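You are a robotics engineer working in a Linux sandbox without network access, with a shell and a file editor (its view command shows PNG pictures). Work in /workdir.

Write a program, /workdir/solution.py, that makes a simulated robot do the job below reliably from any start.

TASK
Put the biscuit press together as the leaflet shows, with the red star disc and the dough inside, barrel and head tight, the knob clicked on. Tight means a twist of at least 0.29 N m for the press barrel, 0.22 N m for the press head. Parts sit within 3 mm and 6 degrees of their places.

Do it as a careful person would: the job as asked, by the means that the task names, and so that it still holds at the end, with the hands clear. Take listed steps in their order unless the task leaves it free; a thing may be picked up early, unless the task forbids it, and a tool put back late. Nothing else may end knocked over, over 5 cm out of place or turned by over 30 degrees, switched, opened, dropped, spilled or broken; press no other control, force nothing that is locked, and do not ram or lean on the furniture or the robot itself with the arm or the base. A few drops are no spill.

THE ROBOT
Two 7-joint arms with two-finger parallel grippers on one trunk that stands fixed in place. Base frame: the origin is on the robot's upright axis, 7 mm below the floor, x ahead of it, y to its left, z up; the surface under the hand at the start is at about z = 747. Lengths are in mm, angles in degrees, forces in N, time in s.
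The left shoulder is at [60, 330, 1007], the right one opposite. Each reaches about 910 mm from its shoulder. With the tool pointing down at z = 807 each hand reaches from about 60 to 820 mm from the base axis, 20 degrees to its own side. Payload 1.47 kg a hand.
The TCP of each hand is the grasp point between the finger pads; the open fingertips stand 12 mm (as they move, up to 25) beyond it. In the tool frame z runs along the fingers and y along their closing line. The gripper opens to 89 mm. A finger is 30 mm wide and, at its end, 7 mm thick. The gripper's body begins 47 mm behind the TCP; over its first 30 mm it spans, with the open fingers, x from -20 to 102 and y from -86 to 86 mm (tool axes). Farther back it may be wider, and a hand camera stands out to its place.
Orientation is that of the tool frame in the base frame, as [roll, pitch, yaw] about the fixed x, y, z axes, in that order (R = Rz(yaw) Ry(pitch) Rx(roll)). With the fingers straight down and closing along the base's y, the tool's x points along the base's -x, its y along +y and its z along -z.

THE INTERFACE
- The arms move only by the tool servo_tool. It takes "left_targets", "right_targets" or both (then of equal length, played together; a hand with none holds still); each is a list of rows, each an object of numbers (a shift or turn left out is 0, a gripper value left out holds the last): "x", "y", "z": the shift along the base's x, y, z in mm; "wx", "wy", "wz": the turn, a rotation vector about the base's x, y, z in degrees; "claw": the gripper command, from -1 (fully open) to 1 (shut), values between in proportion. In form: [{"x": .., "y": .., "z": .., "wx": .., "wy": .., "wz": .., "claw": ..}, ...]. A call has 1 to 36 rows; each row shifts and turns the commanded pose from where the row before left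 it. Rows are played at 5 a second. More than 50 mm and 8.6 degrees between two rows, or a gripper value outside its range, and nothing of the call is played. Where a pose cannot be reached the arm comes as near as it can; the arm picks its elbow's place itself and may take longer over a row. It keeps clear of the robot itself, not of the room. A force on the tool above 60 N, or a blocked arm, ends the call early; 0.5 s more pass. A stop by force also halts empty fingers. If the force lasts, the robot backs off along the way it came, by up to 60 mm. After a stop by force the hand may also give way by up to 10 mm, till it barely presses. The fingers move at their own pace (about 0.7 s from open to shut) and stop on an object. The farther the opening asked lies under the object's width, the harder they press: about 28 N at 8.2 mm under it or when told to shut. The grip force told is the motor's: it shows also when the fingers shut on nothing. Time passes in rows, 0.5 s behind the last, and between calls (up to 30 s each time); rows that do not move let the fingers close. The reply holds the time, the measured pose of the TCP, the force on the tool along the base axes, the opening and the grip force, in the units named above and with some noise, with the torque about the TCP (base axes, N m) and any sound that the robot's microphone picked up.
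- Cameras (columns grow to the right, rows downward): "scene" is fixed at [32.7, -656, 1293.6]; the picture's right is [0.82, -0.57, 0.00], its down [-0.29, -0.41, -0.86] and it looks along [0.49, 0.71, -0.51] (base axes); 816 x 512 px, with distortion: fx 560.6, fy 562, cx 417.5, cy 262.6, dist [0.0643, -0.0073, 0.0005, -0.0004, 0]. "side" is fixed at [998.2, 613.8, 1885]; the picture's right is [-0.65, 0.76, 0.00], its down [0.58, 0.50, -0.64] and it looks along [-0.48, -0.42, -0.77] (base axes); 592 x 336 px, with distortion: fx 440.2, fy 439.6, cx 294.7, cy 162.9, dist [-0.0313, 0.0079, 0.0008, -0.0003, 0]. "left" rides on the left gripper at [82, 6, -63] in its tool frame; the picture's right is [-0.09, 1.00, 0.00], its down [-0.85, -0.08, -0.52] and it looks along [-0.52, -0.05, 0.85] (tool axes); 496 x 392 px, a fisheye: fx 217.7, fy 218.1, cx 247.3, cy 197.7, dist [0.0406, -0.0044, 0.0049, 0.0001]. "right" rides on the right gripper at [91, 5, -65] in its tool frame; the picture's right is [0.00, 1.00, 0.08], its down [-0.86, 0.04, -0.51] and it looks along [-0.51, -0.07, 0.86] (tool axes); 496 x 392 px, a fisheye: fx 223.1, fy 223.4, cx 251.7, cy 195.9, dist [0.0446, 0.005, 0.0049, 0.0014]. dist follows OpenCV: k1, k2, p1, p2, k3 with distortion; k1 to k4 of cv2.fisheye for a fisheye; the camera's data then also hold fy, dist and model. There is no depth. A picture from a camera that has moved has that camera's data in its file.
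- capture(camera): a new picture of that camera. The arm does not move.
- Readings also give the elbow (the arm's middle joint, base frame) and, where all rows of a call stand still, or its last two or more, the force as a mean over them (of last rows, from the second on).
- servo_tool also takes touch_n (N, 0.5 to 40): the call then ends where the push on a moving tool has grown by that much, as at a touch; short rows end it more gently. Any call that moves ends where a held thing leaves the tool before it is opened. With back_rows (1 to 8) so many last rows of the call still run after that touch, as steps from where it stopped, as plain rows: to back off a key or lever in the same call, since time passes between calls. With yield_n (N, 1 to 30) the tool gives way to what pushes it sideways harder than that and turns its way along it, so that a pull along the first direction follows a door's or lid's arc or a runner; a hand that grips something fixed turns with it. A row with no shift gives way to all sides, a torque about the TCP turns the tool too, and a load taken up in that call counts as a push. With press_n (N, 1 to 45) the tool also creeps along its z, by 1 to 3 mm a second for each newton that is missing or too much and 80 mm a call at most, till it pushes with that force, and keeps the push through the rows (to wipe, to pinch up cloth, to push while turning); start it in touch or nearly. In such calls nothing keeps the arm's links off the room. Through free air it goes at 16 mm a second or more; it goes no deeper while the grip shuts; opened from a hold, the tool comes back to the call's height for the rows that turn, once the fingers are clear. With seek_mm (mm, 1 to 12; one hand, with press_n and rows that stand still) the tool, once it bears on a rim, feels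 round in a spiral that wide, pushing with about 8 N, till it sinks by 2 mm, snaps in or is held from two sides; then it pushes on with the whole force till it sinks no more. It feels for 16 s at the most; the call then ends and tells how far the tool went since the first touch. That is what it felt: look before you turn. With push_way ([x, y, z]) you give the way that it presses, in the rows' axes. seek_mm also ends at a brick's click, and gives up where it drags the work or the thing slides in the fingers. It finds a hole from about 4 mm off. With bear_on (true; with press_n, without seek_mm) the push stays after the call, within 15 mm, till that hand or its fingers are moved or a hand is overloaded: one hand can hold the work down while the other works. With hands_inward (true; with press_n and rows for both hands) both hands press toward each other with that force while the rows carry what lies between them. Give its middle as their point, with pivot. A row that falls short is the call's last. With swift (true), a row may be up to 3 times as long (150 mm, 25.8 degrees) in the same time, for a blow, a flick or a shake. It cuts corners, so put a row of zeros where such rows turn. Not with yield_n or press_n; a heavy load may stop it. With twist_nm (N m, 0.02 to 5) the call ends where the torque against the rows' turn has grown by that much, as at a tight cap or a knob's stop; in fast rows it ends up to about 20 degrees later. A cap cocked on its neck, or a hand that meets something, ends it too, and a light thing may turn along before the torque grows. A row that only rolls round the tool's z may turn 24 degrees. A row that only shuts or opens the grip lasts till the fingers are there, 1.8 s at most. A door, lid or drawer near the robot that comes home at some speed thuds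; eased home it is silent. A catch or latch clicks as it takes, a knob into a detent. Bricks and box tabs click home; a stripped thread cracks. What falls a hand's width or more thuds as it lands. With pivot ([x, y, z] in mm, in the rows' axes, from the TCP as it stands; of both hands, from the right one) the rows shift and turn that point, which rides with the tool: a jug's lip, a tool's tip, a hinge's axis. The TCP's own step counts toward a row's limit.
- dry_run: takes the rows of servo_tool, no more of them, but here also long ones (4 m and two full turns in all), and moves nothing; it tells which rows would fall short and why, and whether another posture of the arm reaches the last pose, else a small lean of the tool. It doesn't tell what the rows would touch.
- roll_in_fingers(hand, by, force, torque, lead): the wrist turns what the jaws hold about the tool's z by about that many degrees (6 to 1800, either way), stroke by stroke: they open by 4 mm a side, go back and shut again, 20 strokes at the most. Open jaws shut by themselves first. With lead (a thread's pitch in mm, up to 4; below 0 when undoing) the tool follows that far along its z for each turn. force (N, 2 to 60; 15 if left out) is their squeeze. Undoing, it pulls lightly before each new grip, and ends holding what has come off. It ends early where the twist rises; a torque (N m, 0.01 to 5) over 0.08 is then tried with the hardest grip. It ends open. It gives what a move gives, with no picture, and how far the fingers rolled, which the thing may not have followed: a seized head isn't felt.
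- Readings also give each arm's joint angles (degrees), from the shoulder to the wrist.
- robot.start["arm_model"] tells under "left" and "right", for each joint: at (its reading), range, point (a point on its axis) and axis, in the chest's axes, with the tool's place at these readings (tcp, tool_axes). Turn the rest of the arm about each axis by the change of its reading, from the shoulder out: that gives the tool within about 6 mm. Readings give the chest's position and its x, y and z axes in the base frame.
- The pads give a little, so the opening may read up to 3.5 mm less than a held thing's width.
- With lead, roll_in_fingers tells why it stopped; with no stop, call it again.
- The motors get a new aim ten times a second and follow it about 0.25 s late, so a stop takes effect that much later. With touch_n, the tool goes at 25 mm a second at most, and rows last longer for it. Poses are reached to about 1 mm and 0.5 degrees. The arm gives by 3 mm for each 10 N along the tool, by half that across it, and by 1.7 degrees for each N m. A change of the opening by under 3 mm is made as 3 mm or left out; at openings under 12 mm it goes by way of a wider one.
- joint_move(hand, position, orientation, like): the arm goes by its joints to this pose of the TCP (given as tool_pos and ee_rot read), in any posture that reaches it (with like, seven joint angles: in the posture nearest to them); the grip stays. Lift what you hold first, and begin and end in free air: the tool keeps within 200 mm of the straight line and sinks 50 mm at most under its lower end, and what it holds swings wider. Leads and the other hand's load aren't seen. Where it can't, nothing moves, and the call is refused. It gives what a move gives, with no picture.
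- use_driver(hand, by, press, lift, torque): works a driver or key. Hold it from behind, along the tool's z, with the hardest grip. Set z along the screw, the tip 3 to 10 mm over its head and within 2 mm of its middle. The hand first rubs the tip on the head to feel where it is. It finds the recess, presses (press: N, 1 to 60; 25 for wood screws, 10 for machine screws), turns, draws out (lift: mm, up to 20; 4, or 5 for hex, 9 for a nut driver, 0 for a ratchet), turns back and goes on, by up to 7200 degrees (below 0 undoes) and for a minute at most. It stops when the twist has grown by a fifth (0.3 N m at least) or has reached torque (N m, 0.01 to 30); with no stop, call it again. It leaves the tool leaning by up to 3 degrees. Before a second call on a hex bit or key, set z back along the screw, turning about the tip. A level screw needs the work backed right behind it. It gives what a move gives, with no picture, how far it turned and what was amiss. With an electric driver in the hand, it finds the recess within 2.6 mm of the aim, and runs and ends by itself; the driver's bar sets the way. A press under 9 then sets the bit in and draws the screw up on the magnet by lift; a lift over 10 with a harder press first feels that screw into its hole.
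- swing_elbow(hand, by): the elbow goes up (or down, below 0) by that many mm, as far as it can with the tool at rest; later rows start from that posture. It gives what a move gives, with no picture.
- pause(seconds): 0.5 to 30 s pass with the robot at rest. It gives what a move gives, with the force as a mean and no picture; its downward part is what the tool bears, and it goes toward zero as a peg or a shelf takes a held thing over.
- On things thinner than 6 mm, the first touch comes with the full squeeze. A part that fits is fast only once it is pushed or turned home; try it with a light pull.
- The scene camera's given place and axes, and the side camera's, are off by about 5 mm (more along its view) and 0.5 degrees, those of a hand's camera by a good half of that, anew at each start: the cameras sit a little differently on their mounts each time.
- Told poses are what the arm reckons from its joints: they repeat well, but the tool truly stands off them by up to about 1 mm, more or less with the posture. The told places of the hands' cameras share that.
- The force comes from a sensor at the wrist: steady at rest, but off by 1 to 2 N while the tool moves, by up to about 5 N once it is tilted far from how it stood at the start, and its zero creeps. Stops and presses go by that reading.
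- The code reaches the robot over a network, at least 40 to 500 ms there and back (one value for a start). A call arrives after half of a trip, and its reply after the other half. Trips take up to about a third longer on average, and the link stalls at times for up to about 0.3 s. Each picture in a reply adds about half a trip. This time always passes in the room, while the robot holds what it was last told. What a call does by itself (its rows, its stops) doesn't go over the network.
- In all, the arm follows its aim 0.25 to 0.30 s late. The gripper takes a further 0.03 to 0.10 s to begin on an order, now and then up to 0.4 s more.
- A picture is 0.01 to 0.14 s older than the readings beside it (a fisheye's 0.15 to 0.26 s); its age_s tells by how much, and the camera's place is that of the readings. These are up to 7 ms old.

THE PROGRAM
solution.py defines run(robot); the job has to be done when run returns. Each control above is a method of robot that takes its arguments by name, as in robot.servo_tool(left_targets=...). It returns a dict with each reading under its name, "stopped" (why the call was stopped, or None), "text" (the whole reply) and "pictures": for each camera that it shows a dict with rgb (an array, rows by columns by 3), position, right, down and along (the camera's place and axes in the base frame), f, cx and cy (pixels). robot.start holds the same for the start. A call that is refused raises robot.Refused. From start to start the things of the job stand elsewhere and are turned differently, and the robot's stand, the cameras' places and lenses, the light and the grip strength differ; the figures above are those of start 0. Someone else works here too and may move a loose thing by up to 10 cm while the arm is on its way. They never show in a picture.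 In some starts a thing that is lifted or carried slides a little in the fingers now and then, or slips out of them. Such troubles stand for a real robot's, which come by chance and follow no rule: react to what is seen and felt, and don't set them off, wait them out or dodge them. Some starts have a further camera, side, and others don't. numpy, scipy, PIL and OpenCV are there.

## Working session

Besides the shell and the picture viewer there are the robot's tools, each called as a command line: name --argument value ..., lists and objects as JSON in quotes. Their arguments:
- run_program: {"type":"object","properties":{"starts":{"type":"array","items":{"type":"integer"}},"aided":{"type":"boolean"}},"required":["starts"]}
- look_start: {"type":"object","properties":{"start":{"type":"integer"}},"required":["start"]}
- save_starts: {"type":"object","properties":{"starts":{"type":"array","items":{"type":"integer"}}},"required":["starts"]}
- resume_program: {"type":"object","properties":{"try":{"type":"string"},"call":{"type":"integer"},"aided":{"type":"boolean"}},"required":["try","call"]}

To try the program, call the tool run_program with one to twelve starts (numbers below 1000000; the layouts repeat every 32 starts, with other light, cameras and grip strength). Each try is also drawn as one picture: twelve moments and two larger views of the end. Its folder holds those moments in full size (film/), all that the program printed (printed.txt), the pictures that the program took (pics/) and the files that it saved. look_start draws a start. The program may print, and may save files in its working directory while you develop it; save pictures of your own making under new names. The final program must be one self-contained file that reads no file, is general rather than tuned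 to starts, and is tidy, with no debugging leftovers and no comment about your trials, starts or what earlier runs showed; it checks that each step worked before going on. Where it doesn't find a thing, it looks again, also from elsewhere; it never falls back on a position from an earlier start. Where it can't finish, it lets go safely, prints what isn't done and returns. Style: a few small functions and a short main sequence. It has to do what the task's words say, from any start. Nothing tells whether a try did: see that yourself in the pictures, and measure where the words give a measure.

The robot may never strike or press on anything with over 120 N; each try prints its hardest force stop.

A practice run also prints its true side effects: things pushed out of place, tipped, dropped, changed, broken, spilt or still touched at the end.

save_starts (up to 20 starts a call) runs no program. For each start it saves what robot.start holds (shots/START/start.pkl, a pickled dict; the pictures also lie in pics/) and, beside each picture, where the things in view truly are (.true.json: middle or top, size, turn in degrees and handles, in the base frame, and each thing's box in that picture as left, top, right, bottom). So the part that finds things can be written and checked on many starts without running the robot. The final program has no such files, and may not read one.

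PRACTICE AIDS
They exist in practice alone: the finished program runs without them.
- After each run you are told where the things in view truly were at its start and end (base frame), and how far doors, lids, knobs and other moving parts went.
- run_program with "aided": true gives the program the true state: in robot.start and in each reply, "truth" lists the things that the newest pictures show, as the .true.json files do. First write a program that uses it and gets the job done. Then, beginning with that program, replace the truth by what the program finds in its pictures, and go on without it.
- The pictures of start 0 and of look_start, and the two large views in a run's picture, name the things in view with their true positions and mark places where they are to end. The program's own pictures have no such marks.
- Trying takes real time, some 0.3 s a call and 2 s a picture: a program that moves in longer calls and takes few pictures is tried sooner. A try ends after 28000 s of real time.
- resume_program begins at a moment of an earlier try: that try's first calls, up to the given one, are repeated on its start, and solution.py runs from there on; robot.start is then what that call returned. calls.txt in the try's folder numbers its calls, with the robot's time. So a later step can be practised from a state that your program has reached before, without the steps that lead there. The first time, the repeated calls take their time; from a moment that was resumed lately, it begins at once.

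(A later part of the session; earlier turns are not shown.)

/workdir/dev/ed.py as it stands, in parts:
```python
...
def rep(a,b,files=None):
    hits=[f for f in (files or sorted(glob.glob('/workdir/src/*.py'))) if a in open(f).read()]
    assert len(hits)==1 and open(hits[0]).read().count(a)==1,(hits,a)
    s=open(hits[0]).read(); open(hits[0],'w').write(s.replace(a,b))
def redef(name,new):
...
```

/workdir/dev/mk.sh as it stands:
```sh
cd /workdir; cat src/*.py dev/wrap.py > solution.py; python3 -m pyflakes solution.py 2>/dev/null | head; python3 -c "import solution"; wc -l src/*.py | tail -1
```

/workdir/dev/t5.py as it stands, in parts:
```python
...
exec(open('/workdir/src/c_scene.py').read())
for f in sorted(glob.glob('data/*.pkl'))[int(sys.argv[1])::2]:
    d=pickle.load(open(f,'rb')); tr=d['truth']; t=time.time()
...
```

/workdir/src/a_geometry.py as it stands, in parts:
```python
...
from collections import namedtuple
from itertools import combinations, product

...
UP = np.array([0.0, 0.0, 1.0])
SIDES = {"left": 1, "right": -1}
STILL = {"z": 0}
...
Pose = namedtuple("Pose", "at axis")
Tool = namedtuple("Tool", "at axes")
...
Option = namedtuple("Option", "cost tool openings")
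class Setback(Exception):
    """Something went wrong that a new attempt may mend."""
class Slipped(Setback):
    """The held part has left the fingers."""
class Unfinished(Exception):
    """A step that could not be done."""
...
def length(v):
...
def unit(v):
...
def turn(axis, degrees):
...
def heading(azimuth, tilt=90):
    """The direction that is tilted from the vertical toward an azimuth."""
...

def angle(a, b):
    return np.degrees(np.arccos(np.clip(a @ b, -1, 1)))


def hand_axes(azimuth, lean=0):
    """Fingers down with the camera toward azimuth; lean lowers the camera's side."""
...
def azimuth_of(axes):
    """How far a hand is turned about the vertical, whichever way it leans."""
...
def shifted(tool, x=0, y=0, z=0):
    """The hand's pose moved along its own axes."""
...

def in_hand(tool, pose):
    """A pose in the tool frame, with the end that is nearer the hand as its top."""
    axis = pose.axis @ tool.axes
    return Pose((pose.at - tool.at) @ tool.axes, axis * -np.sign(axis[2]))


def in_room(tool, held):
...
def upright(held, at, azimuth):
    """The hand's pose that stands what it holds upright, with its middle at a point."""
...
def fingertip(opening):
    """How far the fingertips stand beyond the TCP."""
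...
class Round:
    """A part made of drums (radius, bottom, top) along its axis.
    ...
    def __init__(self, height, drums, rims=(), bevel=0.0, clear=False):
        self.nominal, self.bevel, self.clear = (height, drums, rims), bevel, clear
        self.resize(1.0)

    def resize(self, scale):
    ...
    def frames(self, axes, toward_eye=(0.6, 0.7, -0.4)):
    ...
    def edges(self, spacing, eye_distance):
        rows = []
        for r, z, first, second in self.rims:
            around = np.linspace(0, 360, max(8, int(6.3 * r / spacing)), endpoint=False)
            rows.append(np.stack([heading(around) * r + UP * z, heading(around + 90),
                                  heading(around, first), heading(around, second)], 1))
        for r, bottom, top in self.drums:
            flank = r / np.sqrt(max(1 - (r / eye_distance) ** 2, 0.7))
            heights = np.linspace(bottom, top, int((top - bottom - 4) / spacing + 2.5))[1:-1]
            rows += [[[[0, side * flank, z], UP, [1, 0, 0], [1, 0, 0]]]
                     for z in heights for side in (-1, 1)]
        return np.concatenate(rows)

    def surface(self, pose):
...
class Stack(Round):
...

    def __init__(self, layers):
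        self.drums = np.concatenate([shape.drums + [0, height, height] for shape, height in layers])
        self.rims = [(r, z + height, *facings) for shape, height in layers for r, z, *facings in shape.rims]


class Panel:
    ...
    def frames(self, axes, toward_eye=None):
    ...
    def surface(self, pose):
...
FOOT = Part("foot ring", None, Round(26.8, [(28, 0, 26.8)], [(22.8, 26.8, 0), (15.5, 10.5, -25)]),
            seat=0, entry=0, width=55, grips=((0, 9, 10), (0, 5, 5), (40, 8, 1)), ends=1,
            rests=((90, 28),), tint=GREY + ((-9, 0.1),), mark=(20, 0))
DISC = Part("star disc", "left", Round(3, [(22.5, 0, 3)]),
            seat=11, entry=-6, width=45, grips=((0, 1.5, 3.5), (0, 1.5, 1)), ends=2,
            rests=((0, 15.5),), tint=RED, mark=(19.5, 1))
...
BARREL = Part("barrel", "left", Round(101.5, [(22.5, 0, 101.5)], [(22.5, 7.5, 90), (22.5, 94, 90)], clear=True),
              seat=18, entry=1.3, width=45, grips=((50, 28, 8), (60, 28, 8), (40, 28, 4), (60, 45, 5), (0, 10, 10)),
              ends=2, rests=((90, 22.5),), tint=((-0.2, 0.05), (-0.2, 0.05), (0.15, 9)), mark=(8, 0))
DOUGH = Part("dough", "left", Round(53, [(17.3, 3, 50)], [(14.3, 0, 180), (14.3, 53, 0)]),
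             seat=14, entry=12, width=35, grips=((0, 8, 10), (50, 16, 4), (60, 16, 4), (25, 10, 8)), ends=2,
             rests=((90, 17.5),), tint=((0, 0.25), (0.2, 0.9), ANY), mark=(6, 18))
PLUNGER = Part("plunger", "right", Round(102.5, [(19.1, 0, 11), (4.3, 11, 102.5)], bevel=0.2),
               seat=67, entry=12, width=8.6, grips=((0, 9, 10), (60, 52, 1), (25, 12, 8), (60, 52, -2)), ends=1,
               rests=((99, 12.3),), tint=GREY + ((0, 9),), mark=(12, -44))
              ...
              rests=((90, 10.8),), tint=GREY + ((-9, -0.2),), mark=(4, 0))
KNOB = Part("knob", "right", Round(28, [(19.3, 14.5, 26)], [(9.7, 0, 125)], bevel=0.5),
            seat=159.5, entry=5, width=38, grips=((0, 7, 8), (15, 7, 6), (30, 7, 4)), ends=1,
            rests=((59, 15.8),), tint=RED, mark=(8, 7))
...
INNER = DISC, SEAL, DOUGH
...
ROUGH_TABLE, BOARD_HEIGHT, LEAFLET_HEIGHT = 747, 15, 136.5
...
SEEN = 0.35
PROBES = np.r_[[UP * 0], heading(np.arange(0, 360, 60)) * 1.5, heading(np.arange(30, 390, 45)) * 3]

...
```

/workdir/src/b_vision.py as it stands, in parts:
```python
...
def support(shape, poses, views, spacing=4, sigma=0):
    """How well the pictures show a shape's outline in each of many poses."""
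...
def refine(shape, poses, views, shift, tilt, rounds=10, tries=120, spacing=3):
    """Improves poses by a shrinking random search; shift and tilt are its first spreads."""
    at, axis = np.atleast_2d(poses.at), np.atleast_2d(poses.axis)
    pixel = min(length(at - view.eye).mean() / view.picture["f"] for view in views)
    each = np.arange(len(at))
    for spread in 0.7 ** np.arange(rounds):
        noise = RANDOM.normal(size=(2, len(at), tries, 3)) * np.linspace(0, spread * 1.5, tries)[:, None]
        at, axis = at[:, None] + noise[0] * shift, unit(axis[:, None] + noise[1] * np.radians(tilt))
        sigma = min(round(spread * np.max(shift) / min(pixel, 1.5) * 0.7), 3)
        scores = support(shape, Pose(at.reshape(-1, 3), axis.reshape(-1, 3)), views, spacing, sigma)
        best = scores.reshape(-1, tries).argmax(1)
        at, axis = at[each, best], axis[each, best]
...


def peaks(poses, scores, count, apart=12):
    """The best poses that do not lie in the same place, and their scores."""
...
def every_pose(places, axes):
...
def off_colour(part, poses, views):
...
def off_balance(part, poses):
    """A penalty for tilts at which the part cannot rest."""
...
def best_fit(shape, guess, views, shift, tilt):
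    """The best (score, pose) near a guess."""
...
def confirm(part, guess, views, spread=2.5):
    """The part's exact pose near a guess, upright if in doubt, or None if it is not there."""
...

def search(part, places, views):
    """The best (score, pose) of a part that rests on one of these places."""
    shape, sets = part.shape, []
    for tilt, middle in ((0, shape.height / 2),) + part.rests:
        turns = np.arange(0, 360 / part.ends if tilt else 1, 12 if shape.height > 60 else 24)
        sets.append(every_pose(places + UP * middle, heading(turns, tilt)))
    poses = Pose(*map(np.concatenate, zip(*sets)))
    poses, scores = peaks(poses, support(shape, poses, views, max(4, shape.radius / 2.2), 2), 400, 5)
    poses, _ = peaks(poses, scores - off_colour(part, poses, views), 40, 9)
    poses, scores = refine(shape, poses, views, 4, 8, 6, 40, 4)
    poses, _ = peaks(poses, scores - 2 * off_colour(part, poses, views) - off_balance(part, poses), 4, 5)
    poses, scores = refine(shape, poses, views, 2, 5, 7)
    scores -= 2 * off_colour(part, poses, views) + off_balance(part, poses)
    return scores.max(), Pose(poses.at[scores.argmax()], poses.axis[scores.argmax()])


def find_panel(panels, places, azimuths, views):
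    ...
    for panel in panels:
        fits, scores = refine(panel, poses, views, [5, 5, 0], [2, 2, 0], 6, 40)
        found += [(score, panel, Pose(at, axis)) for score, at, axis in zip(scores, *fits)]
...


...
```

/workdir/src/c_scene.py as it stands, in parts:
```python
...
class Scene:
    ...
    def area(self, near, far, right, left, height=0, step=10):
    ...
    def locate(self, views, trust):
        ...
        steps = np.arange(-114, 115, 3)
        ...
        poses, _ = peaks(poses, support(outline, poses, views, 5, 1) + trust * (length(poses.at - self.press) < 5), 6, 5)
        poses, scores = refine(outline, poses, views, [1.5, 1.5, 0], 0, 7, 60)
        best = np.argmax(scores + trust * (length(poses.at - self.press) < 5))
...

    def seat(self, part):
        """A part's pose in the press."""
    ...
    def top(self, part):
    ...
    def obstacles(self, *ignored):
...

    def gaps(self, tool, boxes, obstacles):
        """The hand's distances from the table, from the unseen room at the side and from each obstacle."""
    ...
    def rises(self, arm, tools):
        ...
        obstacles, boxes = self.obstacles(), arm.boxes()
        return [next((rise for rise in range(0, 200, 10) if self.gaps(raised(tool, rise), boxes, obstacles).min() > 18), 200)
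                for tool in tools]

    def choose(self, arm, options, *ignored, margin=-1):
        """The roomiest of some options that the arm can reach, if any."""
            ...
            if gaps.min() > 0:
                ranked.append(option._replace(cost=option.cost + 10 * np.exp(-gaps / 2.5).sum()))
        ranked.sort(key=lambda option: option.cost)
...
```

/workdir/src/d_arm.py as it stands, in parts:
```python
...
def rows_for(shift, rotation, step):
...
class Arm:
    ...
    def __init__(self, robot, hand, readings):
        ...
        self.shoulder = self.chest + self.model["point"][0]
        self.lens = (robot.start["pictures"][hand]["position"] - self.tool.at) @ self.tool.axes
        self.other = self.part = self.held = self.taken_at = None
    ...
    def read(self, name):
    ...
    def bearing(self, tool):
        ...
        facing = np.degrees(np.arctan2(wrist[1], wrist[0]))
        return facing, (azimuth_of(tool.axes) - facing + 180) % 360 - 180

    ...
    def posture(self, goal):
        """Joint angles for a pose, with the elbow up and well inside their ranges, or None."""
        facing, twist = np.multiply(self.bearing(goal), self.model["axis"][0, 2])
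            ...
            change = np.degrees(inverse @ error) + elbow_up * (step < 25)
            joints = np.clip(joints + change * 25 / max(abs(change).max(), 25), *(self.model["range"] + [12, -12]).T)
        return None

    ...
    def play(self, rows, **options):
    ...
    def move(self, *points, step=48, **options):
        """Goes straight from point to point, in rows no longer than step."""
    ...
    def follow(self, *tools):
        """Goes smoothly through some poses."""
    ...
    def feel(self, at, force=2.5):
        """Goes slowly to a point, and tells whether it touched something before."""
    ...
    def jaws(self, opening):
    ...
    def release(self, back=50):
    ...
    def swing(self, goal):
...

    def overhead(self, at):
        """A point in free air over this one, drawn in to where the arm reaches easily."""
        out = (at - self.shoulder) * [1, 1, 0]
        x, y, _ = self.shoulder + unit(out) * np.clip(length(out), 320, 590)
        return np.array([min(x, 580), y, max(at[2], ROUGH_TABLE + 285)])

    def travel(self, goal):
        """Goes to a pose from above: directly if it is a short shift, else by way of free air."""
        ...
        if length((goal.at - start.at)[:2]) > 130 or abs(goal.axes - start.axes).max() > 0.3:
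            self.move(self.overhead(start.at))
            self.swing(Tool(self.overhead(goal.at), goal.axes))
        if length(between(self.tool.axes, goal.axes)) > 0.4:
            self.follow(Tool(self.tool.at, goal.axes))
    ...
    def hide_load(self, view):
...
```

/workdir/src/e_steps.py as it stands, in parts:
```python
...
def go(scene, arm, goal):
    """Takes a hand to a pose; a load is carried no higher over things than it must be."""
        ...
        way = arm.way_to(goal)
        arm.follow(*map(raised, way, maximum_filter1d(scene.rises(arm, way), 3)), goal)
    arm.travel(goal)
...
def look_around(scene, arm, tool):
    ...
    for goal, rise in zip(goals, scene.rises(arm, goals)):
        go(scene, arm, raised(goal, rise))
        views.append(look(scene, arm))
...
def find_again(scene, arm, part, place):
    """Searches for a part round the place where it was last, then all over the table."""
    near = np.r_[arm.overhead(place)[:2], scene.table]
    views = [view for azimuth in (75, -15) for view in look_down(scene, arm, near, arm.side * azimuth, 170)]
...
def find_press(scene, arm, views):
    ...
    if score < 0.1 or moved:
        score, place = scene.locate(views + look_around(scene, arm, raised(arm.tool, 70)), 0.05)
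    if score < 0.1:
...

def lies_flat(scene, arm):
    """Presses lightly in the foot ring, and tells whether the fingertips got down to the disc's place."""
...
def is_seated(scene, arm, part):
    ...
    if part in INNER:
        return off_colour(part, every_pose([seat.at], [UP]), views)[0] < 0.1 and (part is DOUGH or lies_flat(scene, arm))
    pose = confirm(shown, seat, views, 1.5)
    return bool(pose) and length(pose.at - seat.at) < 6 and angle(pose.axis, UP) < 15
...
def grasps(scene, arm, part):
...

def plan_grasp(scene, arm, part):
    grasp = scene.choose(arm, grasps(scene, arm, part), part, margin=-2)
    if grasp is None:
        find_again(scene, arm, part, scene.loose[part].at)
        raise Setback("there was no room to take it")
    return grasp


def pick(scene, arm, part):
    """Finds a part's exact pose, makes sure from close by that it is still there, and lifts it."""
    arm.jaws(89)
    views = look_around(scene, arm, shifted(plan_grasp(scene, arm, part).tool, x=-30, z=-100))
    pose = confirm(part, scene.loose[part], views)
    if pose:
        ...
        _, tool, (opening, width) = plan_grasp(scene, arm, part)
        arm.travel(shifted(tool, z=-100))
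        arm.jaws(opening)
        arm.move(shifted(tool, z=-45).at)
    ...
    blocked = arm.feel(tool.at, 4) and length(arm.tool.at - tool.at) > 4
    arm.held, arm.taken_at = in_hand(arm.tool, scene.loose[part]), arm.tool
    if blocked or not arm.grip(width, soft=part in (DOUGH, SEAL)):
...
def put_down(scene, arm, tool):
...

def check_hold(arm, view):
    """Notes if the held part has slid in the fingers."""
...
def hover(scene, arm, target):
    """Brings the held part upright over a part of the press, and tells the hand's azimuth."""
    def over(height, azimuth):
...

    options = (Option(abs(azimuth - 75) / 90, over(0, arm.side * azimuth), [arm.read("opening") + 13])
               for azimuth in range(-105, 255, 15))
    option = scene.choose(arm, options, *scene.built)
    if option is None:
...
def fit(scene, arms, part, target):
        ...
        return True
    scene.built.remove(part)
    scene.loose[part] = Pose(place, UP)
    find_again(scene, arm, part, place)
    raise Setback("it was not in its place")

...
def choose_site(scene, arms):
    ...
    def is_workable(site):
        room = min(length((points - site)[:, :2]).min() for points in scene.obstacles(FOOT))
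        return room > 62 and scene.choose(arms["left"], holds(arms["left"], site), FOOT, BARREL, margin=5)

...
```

```bash
cd /workdir/dev && cat > p3.py <<'E'
from ed import *
S='/workdir/src/'
rep('Round(28, [(19.3, 14.5, 26)], [(9.7, 0, 125)], bevel=0.5)','Round(28, [(18.9, 13, 24)], [(9.7, 0, 125)])')
rep('(50, 16, 4), (60, 16, 4), (25, 10, 8)','(50, 21, 4), (60, 21, 4), (25, 10, 8)')
rep('seat=14, entry=12,','seat=14, entry=10,')
rep('''SIDES = {''','''LEVEL = np.diag([1.0, 1.0, 0.0])
SIDES = {''')
redef('raised','')
rep('''def in_hand(tool, pose):
    """A pose in the tool frame, with the end that is nearer the hand as its top."""
    axis = pose.axis @ tool.axes
    return Pose((pose.at - tool.at) @ tool.axes, axis * -np.sign(axis[2]))
''','''def in_hand(tool, part, pose):
    """A part's pose in the tool frame; of two like ends, the one nearer the hand is its top."""
    axis = pose.axis @ tool.axes
    return Pose((pose.at - tool.at) @ tool.axes, -axis if part.ends == 2 and axis[2] > 0 else axis)
''')
rep('''        self.resize(1.0)
''','''        self.squash = 1.0
        self.resize(1.0)
''')
rep('''        return np.concatenate(rows)
''','''        return np.concatenate(rows) * [1, self.squash, 1]
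''')
rep('''    def __init__(self, layers):
''','''    def __init__(self, layers):
        self.squash = 1.0
''')
rep('''PROBES = np.r_[[UP * 0], heading(np.arange(0, 360, 60)) * 1.5, heading(np.arange(30, 390, 45)) * 3]''',
'''PROBES = np.r_[[UP * 0], heading(np.arange(0, 360, 60)) * 1.4, heading(np.arange(30, 390, 45)) * 2.7]''')
# vision
rep('''"""Improves poses by a shrinking random search; shift and tilt are its first spreads."""''','''"""Improves poses by a shrinking random search; shift and tilt (numbers or matrices) are its first spreads."""''')
rep('at[:, None] + noise[0] * shift, unit(axis[:, None] + noise[1] * np.radians(tilt))','at[:, None] + noise[0].dot(shift), unit(axis[:, None] + noise[1].dot(np.radians(tilt)))')
rep('[5, 5, 0], [2, 2, 0]','5 * LEVEL, 2 * LEVEL')
rep('[1.5, 1.5, 0]','1.5 * LEVEL')
redef('confirm','''def confirm(part, guess, views, spread=2.5, least=SEEN):
    """The part's exact pose near a guess, upright if in doubt, or None if it is not there."""
    score, pose = best_fit(part.shape, guess, views, spread, 2 * spread)
    if abs(pose.axis[2]) > 0.8:
        upright_score, upright_pose = best_fit(part.shape, Pose(guess.at, UP), views, spread, 0)
        if upright_score > score * (0.94 if part.shape.height > 40 else 0.85):
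            pose = upright_pose
    return pose if score > least else None
''')
redef('search','''def search(part, places, views):
    """The best (score, pose) of a part that rests on one of these places."""
    shape, likely = part.shape, []
    for tilt, middle in ((0, shape.height / 2),) + part.rests:
        turns = np.arange(0, 360 / part.ends if tilt else 1, 12 if shape.height > 60 else 24)
        poses = every_pose(places + UP * middle, heading(turns, tilt))
        poses, scores = peaks(poses, support(shape, poses, views, max(4, shape.radius / 2.2), 2), 400, 5)
        likely.append(peaks(poses, scores - off_colour(part, poses, views), 40 if tilt else 15, 9)[0])
    poses, scores = refine(shape, Pose(*map(np.concatenate, zip(*likely))), views, 4, 8, 6, 40, 4)
    poses, _ = peaks(poses, scores - 2 * off_colour(part, poses, views) - off_balance(part, poses), 4, 5)
    poses, scores = refine(shape, poses, views, 2, 5, 7)
    scores -= 2 * off_colour(part, poses, views) + off_balance(part, poses)
    return scores.max(), Pose(poses.at[scores.argmax()], poses.axis[scores.argmax()])
''')
# scene
rep('self.gaps(raised(tool, rise), boxes, obstacles).min() > 18), 200)\n                for tool in tools]','self.gaps(arm.raised(tool, rise), boxes, obstacles).min() > 18),\n                     200) for tool in tools]')
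rep('cost=option.cost + 10 *','cost=option.cost + arm.strain(option.tool) + 10 *')
rep('''    def gaps(self''','''    def is_free(self, place, radius, *ignored):
        return all(length((points - place)[:, :2]).min() > radius for points in self.obstacles(*ignored))

    def gaps(self''')
# arm
redef('bearing','''    def wrist(self, tool):
        """Where the wrist is from the shoulder, as seen from above."""
        return LEVEL @ (shifted(tool, z=-247).at - self.shoulder)

    def bearing(self, tool):
        """The wrist's direction from the shoulder, and the hand's turn against it."""
        facing = azimuth(self.wrist(tool))
        return facing, (hand_azimuth(tool.axes) - facing + 180) % 360 - 180

    def strain(self, tool):
        """A cost for folding the arm up, and for turning the wrist or the camera away from its own side."""
        folded = max(280 - length(self.wrist(tool)), 0)
        return folded / 30 + tool.axes @ [-0.5, 0, 1] @ heading(self.side * 75)

    def within(self, tool, near, far):
        """The pose moved till the wrist is between two distances from the shoulder."""
        out = self.wrist(tool)
        return Tool(tool.at + unit(out) * np.clip(length(out), near, far) - out, tool.axes)

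    def raised(self, tool, rise):
        """The pose moved up, and a little away from the leaflet and the walls."""
        way = np.array([-0.3, -0.3 * np.tanh(tool.at[1] / 300), 1])
        return self.within(Tool(tool.at + way * rise, tool.axes), 215, np.inf)

    def overhead(self, tool):
        """The pose moved up into free air, where the arm reaches easily."""
        x, y, z = self.within(tool, 320, 590).at
        return Tool(np.array([min(x, 580), y, max(z, ROUGH_TABLE + 285)]), tool.axes)
''')
rep('''    def overhead(self, at):
        """A point in free air over this one, drawn in to where the arm reaches easily."""
        out = (at - self.shoulder) * [1, 1, 0]
        x, y, _ = self.shoulder + unit(out) * np.clip(length(out), 320, 590)
        return np.array([min(x, 580), y, max(at[2], ROUGH_TABLE + 285)])

''','')
rep('''            self.move(self.overhead(start.at))
            self.swing(Tool(self.overhead(goal.at), goal.axes))
''','''            self.move(self.overhead(start).at)
            self.swing(self.overhead(goal))
''')
rep('''            joints = np.clip(joints + change * 25 / max(abs(change).max(), 25), *(self.model["range"] + [12, -12]).T)
''','''            joints = np.clip(joints + change * 25 / max(abs(change).max(), 25), *self.limits)
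''')
rep('''        self.lens = ''','''        self.limits = self.model["range"].T + [[12, 50, 12, 12, 12, 12, 8], [-12, -12, -12, 2, -12, -12, -8]]
        self.lens = ''')
rep('with the elbow up and well inside their ranges','with the elbow up and inside their limits')
import re,glob
for f in glob.glob(S+'*.py'):
    s=open(f).read(); open(f,'w').write(s.replace('azimuth_of(','hand_azimuth(').replace('facing = azimuth(','facing = azimuth_of('))
redef('hand_azimuth','''def hand_azimuth(axes):
    """How far a hand is turned about the vertical, whichever way it leans."""
    return azimuth_of([axes[0, 0] - axes[1, 1], axes[1, 0] + axes[0, 1]])
''')
rep('''def angle(a, b)''','''def azimuth_of(v):
    return np.degrees(np.arctan2(v[1], v[0]))


def angle(a, b)''')
# steps
rep('map(raised, way','map(arm.raised, way')
rep('go(scene, arm, raised(goal, rise))','go(scene, arm, arm.raised(goal, rise))')
rep('raised(arm.tool, 70)','arm.raised(arm.tool, 70)')
rep('near = np.r_[arm.overhead(place)[:2], scene.table]','near = np.r_[arm.overhead(Tool(place, hand_axes(0))).at[:2], scene.table]')
redef('lies_flat','''def has_sunk(scene, arm, part):
    """Presses lightly into the press, and tells whether the fingertips found no part hanging in its mouth."""
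    level = (scene.top(BARREL) - UP * 12 if part is DOUGH else scene.top(DISC)) + UP * fingertip(0)
    arm.travel(Tool(level + UP * 70, arm.tool.axes))
    arm.jaws(0)
    arm.feel(level - UP * 4, 2.5 if part is DOUGH else 4)
    reached = arm.tool.at[2] - level[2]
    arm.move(level + UP * 70)
    return reached < 4
''')
rep('(part is DOUGH or lies_flat(scene, arm))','has_sunk(scene, arm, part)')
rep('confirm(shown, seat, views, 1.5)','confirm(shown, seat, views, 1.5, 0.15 if part is PLUNGER else 0.27)')
redef('grasps','''def grasps(part, pose, width, grips):
    for axis, (rank, (lean, under, beyond)), side, roll, room in product(
            (pose.axis, -pose.axis)[:part.ends], enumerate(grips), (1, -1), range(0, 360, 15), (16, 7)):
        axes = part.shape.frames(axis, UP + [1e-3, 0, 0]).T @ hand_axes(roll, side * lean)
        tool = shifted(Tool(pose.at + axis * (part.shape.height / 2 - under), axes), z=beyond - fingertip(width))
        cost = 2 * rank + 4 * (side < 0) + (room < 10) + 20 * abs(axes[2, 1])
        if axes[2, 2] < -0.55 and (lean or side > 0):
            yield Option(cost, tool, (width + room, width))
''')
redef('plan_grasp','''def plan_grasp(scene, arm, part):
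    """A grasp with which the part can be stood upright or, failing that, one across its thick end."""
    pose, (radius, bottom, top) = scene.loose[part], part.shape.drums[0]
    across = [(lean, (part.shape.height - bottom - top) / 2, 4) for lean in (105, 90, 120, 135, 75)]
    for width, grips in (part.width * scene.scale, part.grips), (2 * radius, across):
        grasp = scene.choose(arm, grasps(part, pose, width, grips), part, margin=-2)
        if grasp:
            return grasp
    find_again(scene, arm, part, pose.at)
    raise Setback("there was no room to take it")
''')
rep('''        arm.travel(shifted(tool, z=-100))
''','''        arm.travel(arm.raised(shifted(tool, z=-100), 0))
''')
rep('in_hand(arm.tool, scene.loose[part])','in_hand(arm.tool, part, scene.loose[part])')
redef('check_hold','''def bring_near(scene, arm):
    """Lays the held part down in a free place, turned so that it can be taken by its top."""
    lying = in_room(arm.taken_at, arm.held)
    height = lying.at[2] - arm.part.shape.surface(lying)[:, 2].min()
    sites = sorted(scene.area(420, 700, scene.boards[1].at[1], scene.boards[0].at[1], step=20),
                   key=lambda site: length(site[:2] - [560, arm.side * 200]))
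    for site in (site for site in sites if scene.is_free(site, arm.part.shape.height / 2 + 25)):
        turned = (turn(UP, arm.side * toward - azimuth_of(lying.axis)) @ arm.taken_at.axes for toward in range(60, 181, 20))
        option = scene.choose(arm, (Option(0, Tool(site + UP * height - axes @ arm.held.at, axes), [70]) for axes in turned),
                              margin=2)
        if option:
            return put_down(scene, arm, option.tool)
    raise Unfinished(f"there is no free place to turn the {arm.part.name}")


def check_hold(arm, view):
    """Notes if the held part has slid between the pads."""
    expected, seen = in_room(arm.tool, arm.held), arm.part._replace(shape=copy(arm.part.shape))
    if arm.part is DOUGH:
        seen.shape.squash = min(arm.read("opening") / (2 * DOUGH.shape.radius), 1)
    closing = arm.tool.axes[:, 1]
    pose = confirm(seen, expected, [view], 2.5 * np.eye(3) - 2 * np.outer(closing, closing))
    if pose is None and (arm.read("opening") < arm.part.width - 8 or arm.read("gripper_force") < 0.7):
        arm.part = None
        raise Slipped("it was no longer in the fingers")
    if pose and (length(pose.at - expected.at) > 4 or angle(pose.axis, expected.axis) > 4):
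        arm.held = in_hand(arm.tool, arm.part, pose)
    arm.hide_load(view)
''')
rep('''    """A part's pose in the tool frame; of two like ends, the one nearer the hand is its top."""
    axis = pose.axis @ tool.axes
    return Pose((pose.at - tool.at) @ tool.axes, -axis if part.ends == 2 and axis[2] > 0 else axis)
''','''    """A gripped part's pose in the tool frame; of two like ends, the one nearer the hand is its top."""
    at, axis = np.array([pose.at - tool.at, pose.axis]) @ tool.axes * [1, 0, 1]
    return Pose(at, unit(-axis if part.ends == 2 and axis[2] > 0 else axis))
''')
rep('from itertools','from copy import copy\nfrom itertools')
rep('''    options = (Option(abs(azimuth - 75) / 90, over(0, arm.side * azimuth), [arm.read("opening") + 13])
               for azimuth in range(-105, 255, 15))
''','''    options = (Option(0, over(0, azimuth), [arm.read("opening") + 13]) for azimuth in range(0, 360, 15))
''')
redef('insert','''def hook_in(arm, level, out):
    """Dips the tilted barrel's edge into the foot ring, draws the ring along by it, and rights the barrel."""
    edge = in_room(level, arm.held).at + out * BARREL.shape.radius - UP * BARREL.shape.height / 2
    hinge = np.cross(UP, out)
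    tilted = Tool(edge + turn(hinge, 10) @ (level.at - edge) - out * 4, turn(hinge, 10) @ level.axes)
    arm.move(arm.tool.at + UP * 12)
    arm.follow(Tool(tilted.at + UP * 6, tilted.axes))
    arm.feel(tilted.at - UP * 8)
    rows = [{"z": 1}, STILL] + rows_for(out * 5.5, 0 * hinge, 1.2) + rows_for(out * 2, -10 * hinge, 0.25)
    arm.play(rows + [STILL], pivot=(edge - out * 4 - tilted.at).tolist())


def insert(scene, arm, target):
    """Lowers the held part into or over a part of the press, feeling round where it catches."""
    part, azimuth = arm.part, hover(scene, arm, target)
    meeting = scene.top(target) + UP * part.shape.height / 2
    level, depth = upright(arm.held, meeting, azimuth), meeting[2] - scene.seat(part).at[2]

    def sinks(offset):
        if length(LEVEL @ (level.at + offset - arm.tool.at)) > 0.1:
            arm.travel(Tool(level.at + offset + UP * 7, level.axes))
        arm.feel(level.at + offset - UP * (depth + 5))
        return level.at[2] - arm.tool.at[2]

    rim = sinks(heading(azimuth + 90) * 6) if part in (BARREL, KNOB) else 0
    probes = PROBES[:2] if part in INNER else PROBES
    if part is BARREL:
        hook_in(arm, level, heading(azimuth + 180))
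        probes = [LEVEL @ (arm.tool.at - level.at)]
    if not any(sinks(offset) - rim > part.entry for offset in probes):
        arm.move(level.at + UP * 30)
        raise Setback("it did not go in")
    arm.release()
''')
rep('''            pick(scene, arm, part)
        insert(''','''            pick(scene, arm, part)
        if angle(arm.held.axis, -UP) > 70:
            bring_near(scene, arm)
            raise Setback("it had to be turned first")
        insert(''')
rep('''    scene.built.remove(part)
    scene.loose[part] = Pose(place, UP)
    find_again(scene, arm, part, place)
    raise''','''    scene.loose[part] = scene.seat(scene.built.pop())
    find_again(scene, arm, part, place)
    raise''')
rep('''        room = min(length((points - site)[:, :2]).min() for points in scene.obstacles(FOOT))
        return room > 62 and scene.choose(''','''        return scene.is_free(site, 62, FOOT) and scene.choose(''')
E
python3 p3.py; cd ..; sh dev/mk.sh; (cd dev; sed -i "s#glob.glob('data/#glob.glob('../data/#; s#f\[5:-4\]#f[8:-4]#; /pickle.dump/d" t5.py; export OMP_NUM_THREADS=1; python3 t5.py 0 & python3 t5.py 1; wait) | cut -c1-220
```

```text
 1338 total
108  sc 0.98 0.984 b2/0 b3/1|st 103 0.4 +0.6  5|kn  79 0.9 -0.9  7|se  98 0.5 +1.4  2|do  83 0.9 +2.0  2|fo  76 1.5 -0.9  0|he  78 1.7 -1.9  7|co  61 0.9 -0.7  4|pl  88 1.4 -0.3  1|ba  62 1.6 -4.8  6 39
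32   sc 0.99 0.996 b4/0 b3/0|st 104 0.9 +1.1  3|kn  89 0.6 -0.9  1|se 104 0.8 +1.0  1|do  78 1.9 +0.7  1|fo  77 1.0 -0.2  1|he 118 1.4 +0.9  1|co  86 1.6 -0.5  8|pl 105 1.4 +1.0  1|ba  79 1.1 -0.9  0 39
35   sc 0.96 0.958 b3/0 b2/0|st 106 0.3 +0.6  7|kn  86 1.3 +0.4 11|se  96 0.5 -0.8  9|do  95 0.4 +0.3  1|fo  77 0.5 -1.5  2|he  78 1.4 -2.3  6|co  86 0.8 +0.1  7|pl  54 3.6 +0.5  3|ba  55 2.8 -1.0  0 39
36   sc 1.00 1.003 b1/0 b1/0|st 105 0.1 +0.1  2|kn  84 0.4 -1.0  7|se 111 0.2 +0.9  2|do 108 0.4 -0.1  0|fo  92 1.0 -0.4  1|he  93 0.4 +0.0  0|co 103 0.6 -2.0  3|pl 112 0.6 -0.0  1|ba  74 0.5 +0.7  1 40
39   sc 0.97 0.964 b6/0 b1/0|st 103 0.3 +0.0  7|kn  77 0.5 -0.9  1|se 102 1.0 -0.6  4|do  98 0.5 +1.4  1|fo  68 0.2 -1.2  0|he  80 0.9 -0.9  8|co  89 1.0 -0.1  1|pl  83 0.8 +2.3  1|ba  97 0.3 -0.3  2 39
48   sc 0.99 1.003 b3/1 b1/0|st 111 0.2 -0.2  1|kn  82 1.8 +0.3  6|se 108 0.6 +0.4  1|do  82 0.9 +0.4  0|fo  72 0.2 -2.0  0|he  90 1.2 -0.9  1|co  86 1.1 -1.1  2|pl  92 0.8 -2.7  1|ba  90 0.7 -0.9  0 40
52   sc 0.98 0.984 b2/1 b2/0|st 114 0.5 -0.8  3|kn  76 0.9 -0.4  3|se 102 0.7 -0.3  1|do  88 0.5 -0.2  1|fo  77 0.5 -3.0  3|he 104 0.3 -0.8  1|co  88 0.9 -1.7  1|pl 108 0.8 +0.1  1|ba  82 0.6 -1.8  0 41
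51   sc 0.97 0.964 b5/0 b1/0|st 110 0.4 -1.1 12|kn  93 0.3 -1.1  4|se  96 0.7 +1.4  6|do  92 0.2 +0.5  0|fo  85 0.2 -1.3  1|he  97 0.5 -1.5  4|co 102 0.2 -0.3  2|pl 106 0.1 +2.8  0|ba  59 1.9 -0.9  3 43
55   sc 1.03 1.034 b5/1 b1/0|st 111 0.5 +0.2  1|kn  88 0.8 +0.6  3|se 100 1.2 +0.5  2|do  74 0.9 +1.5  2|fo  83 0.9 -0.3  2|he  91 0.6 -0.2  1|co  93 0.3 -1.1  1|pl 105 0.6 -0.3  0|ba  83 1.2 +1.7  1 38
58   sc 0.99 0.996 b1/0 b1/0|st 107 0.8 +0.4  3|kn  85 0.5 -0.6  3|se 102 0.6 -0.6  4|do  69 0.8 +0.3  1|fo  73 0.7 -1.5  1|he  97 1.6 -0.7  1|co  93 1.3 -0.7  1|pl 104 0.7 +1.4  0|ba  64 0.7 -0.4  1 41
62   sc 0.99 0.996 b1/0 b1/0|st 102 0.9 -1.8  5|kn  86 0.1 +0.5  8|se  95 0.7 +0.2  3|do  77 1.1 +1.1  0|fo  78 0.3 -0.5  1|he  94 0.4 +0.3  2|co 105 0.5 +0.4  1|pl 113 0.7 +1.2  0|ba  85 1.4 -0.7  0 41
63   sc 0.98 0.984 b4/0 b2/0|st  86 0.5 +0.2  4|kn  77 0.9 -0.3  3|se  97 1.0 +1.0  0|do  80 1.1 -0.7  0|fo  96 0.7 -1.2  2|he 125 0.5 -0.6  1|co  84 0.3 -1.0  1|pl 109 0.3 -0.1  0|ba  70 2.5 -3.7  3 38
```

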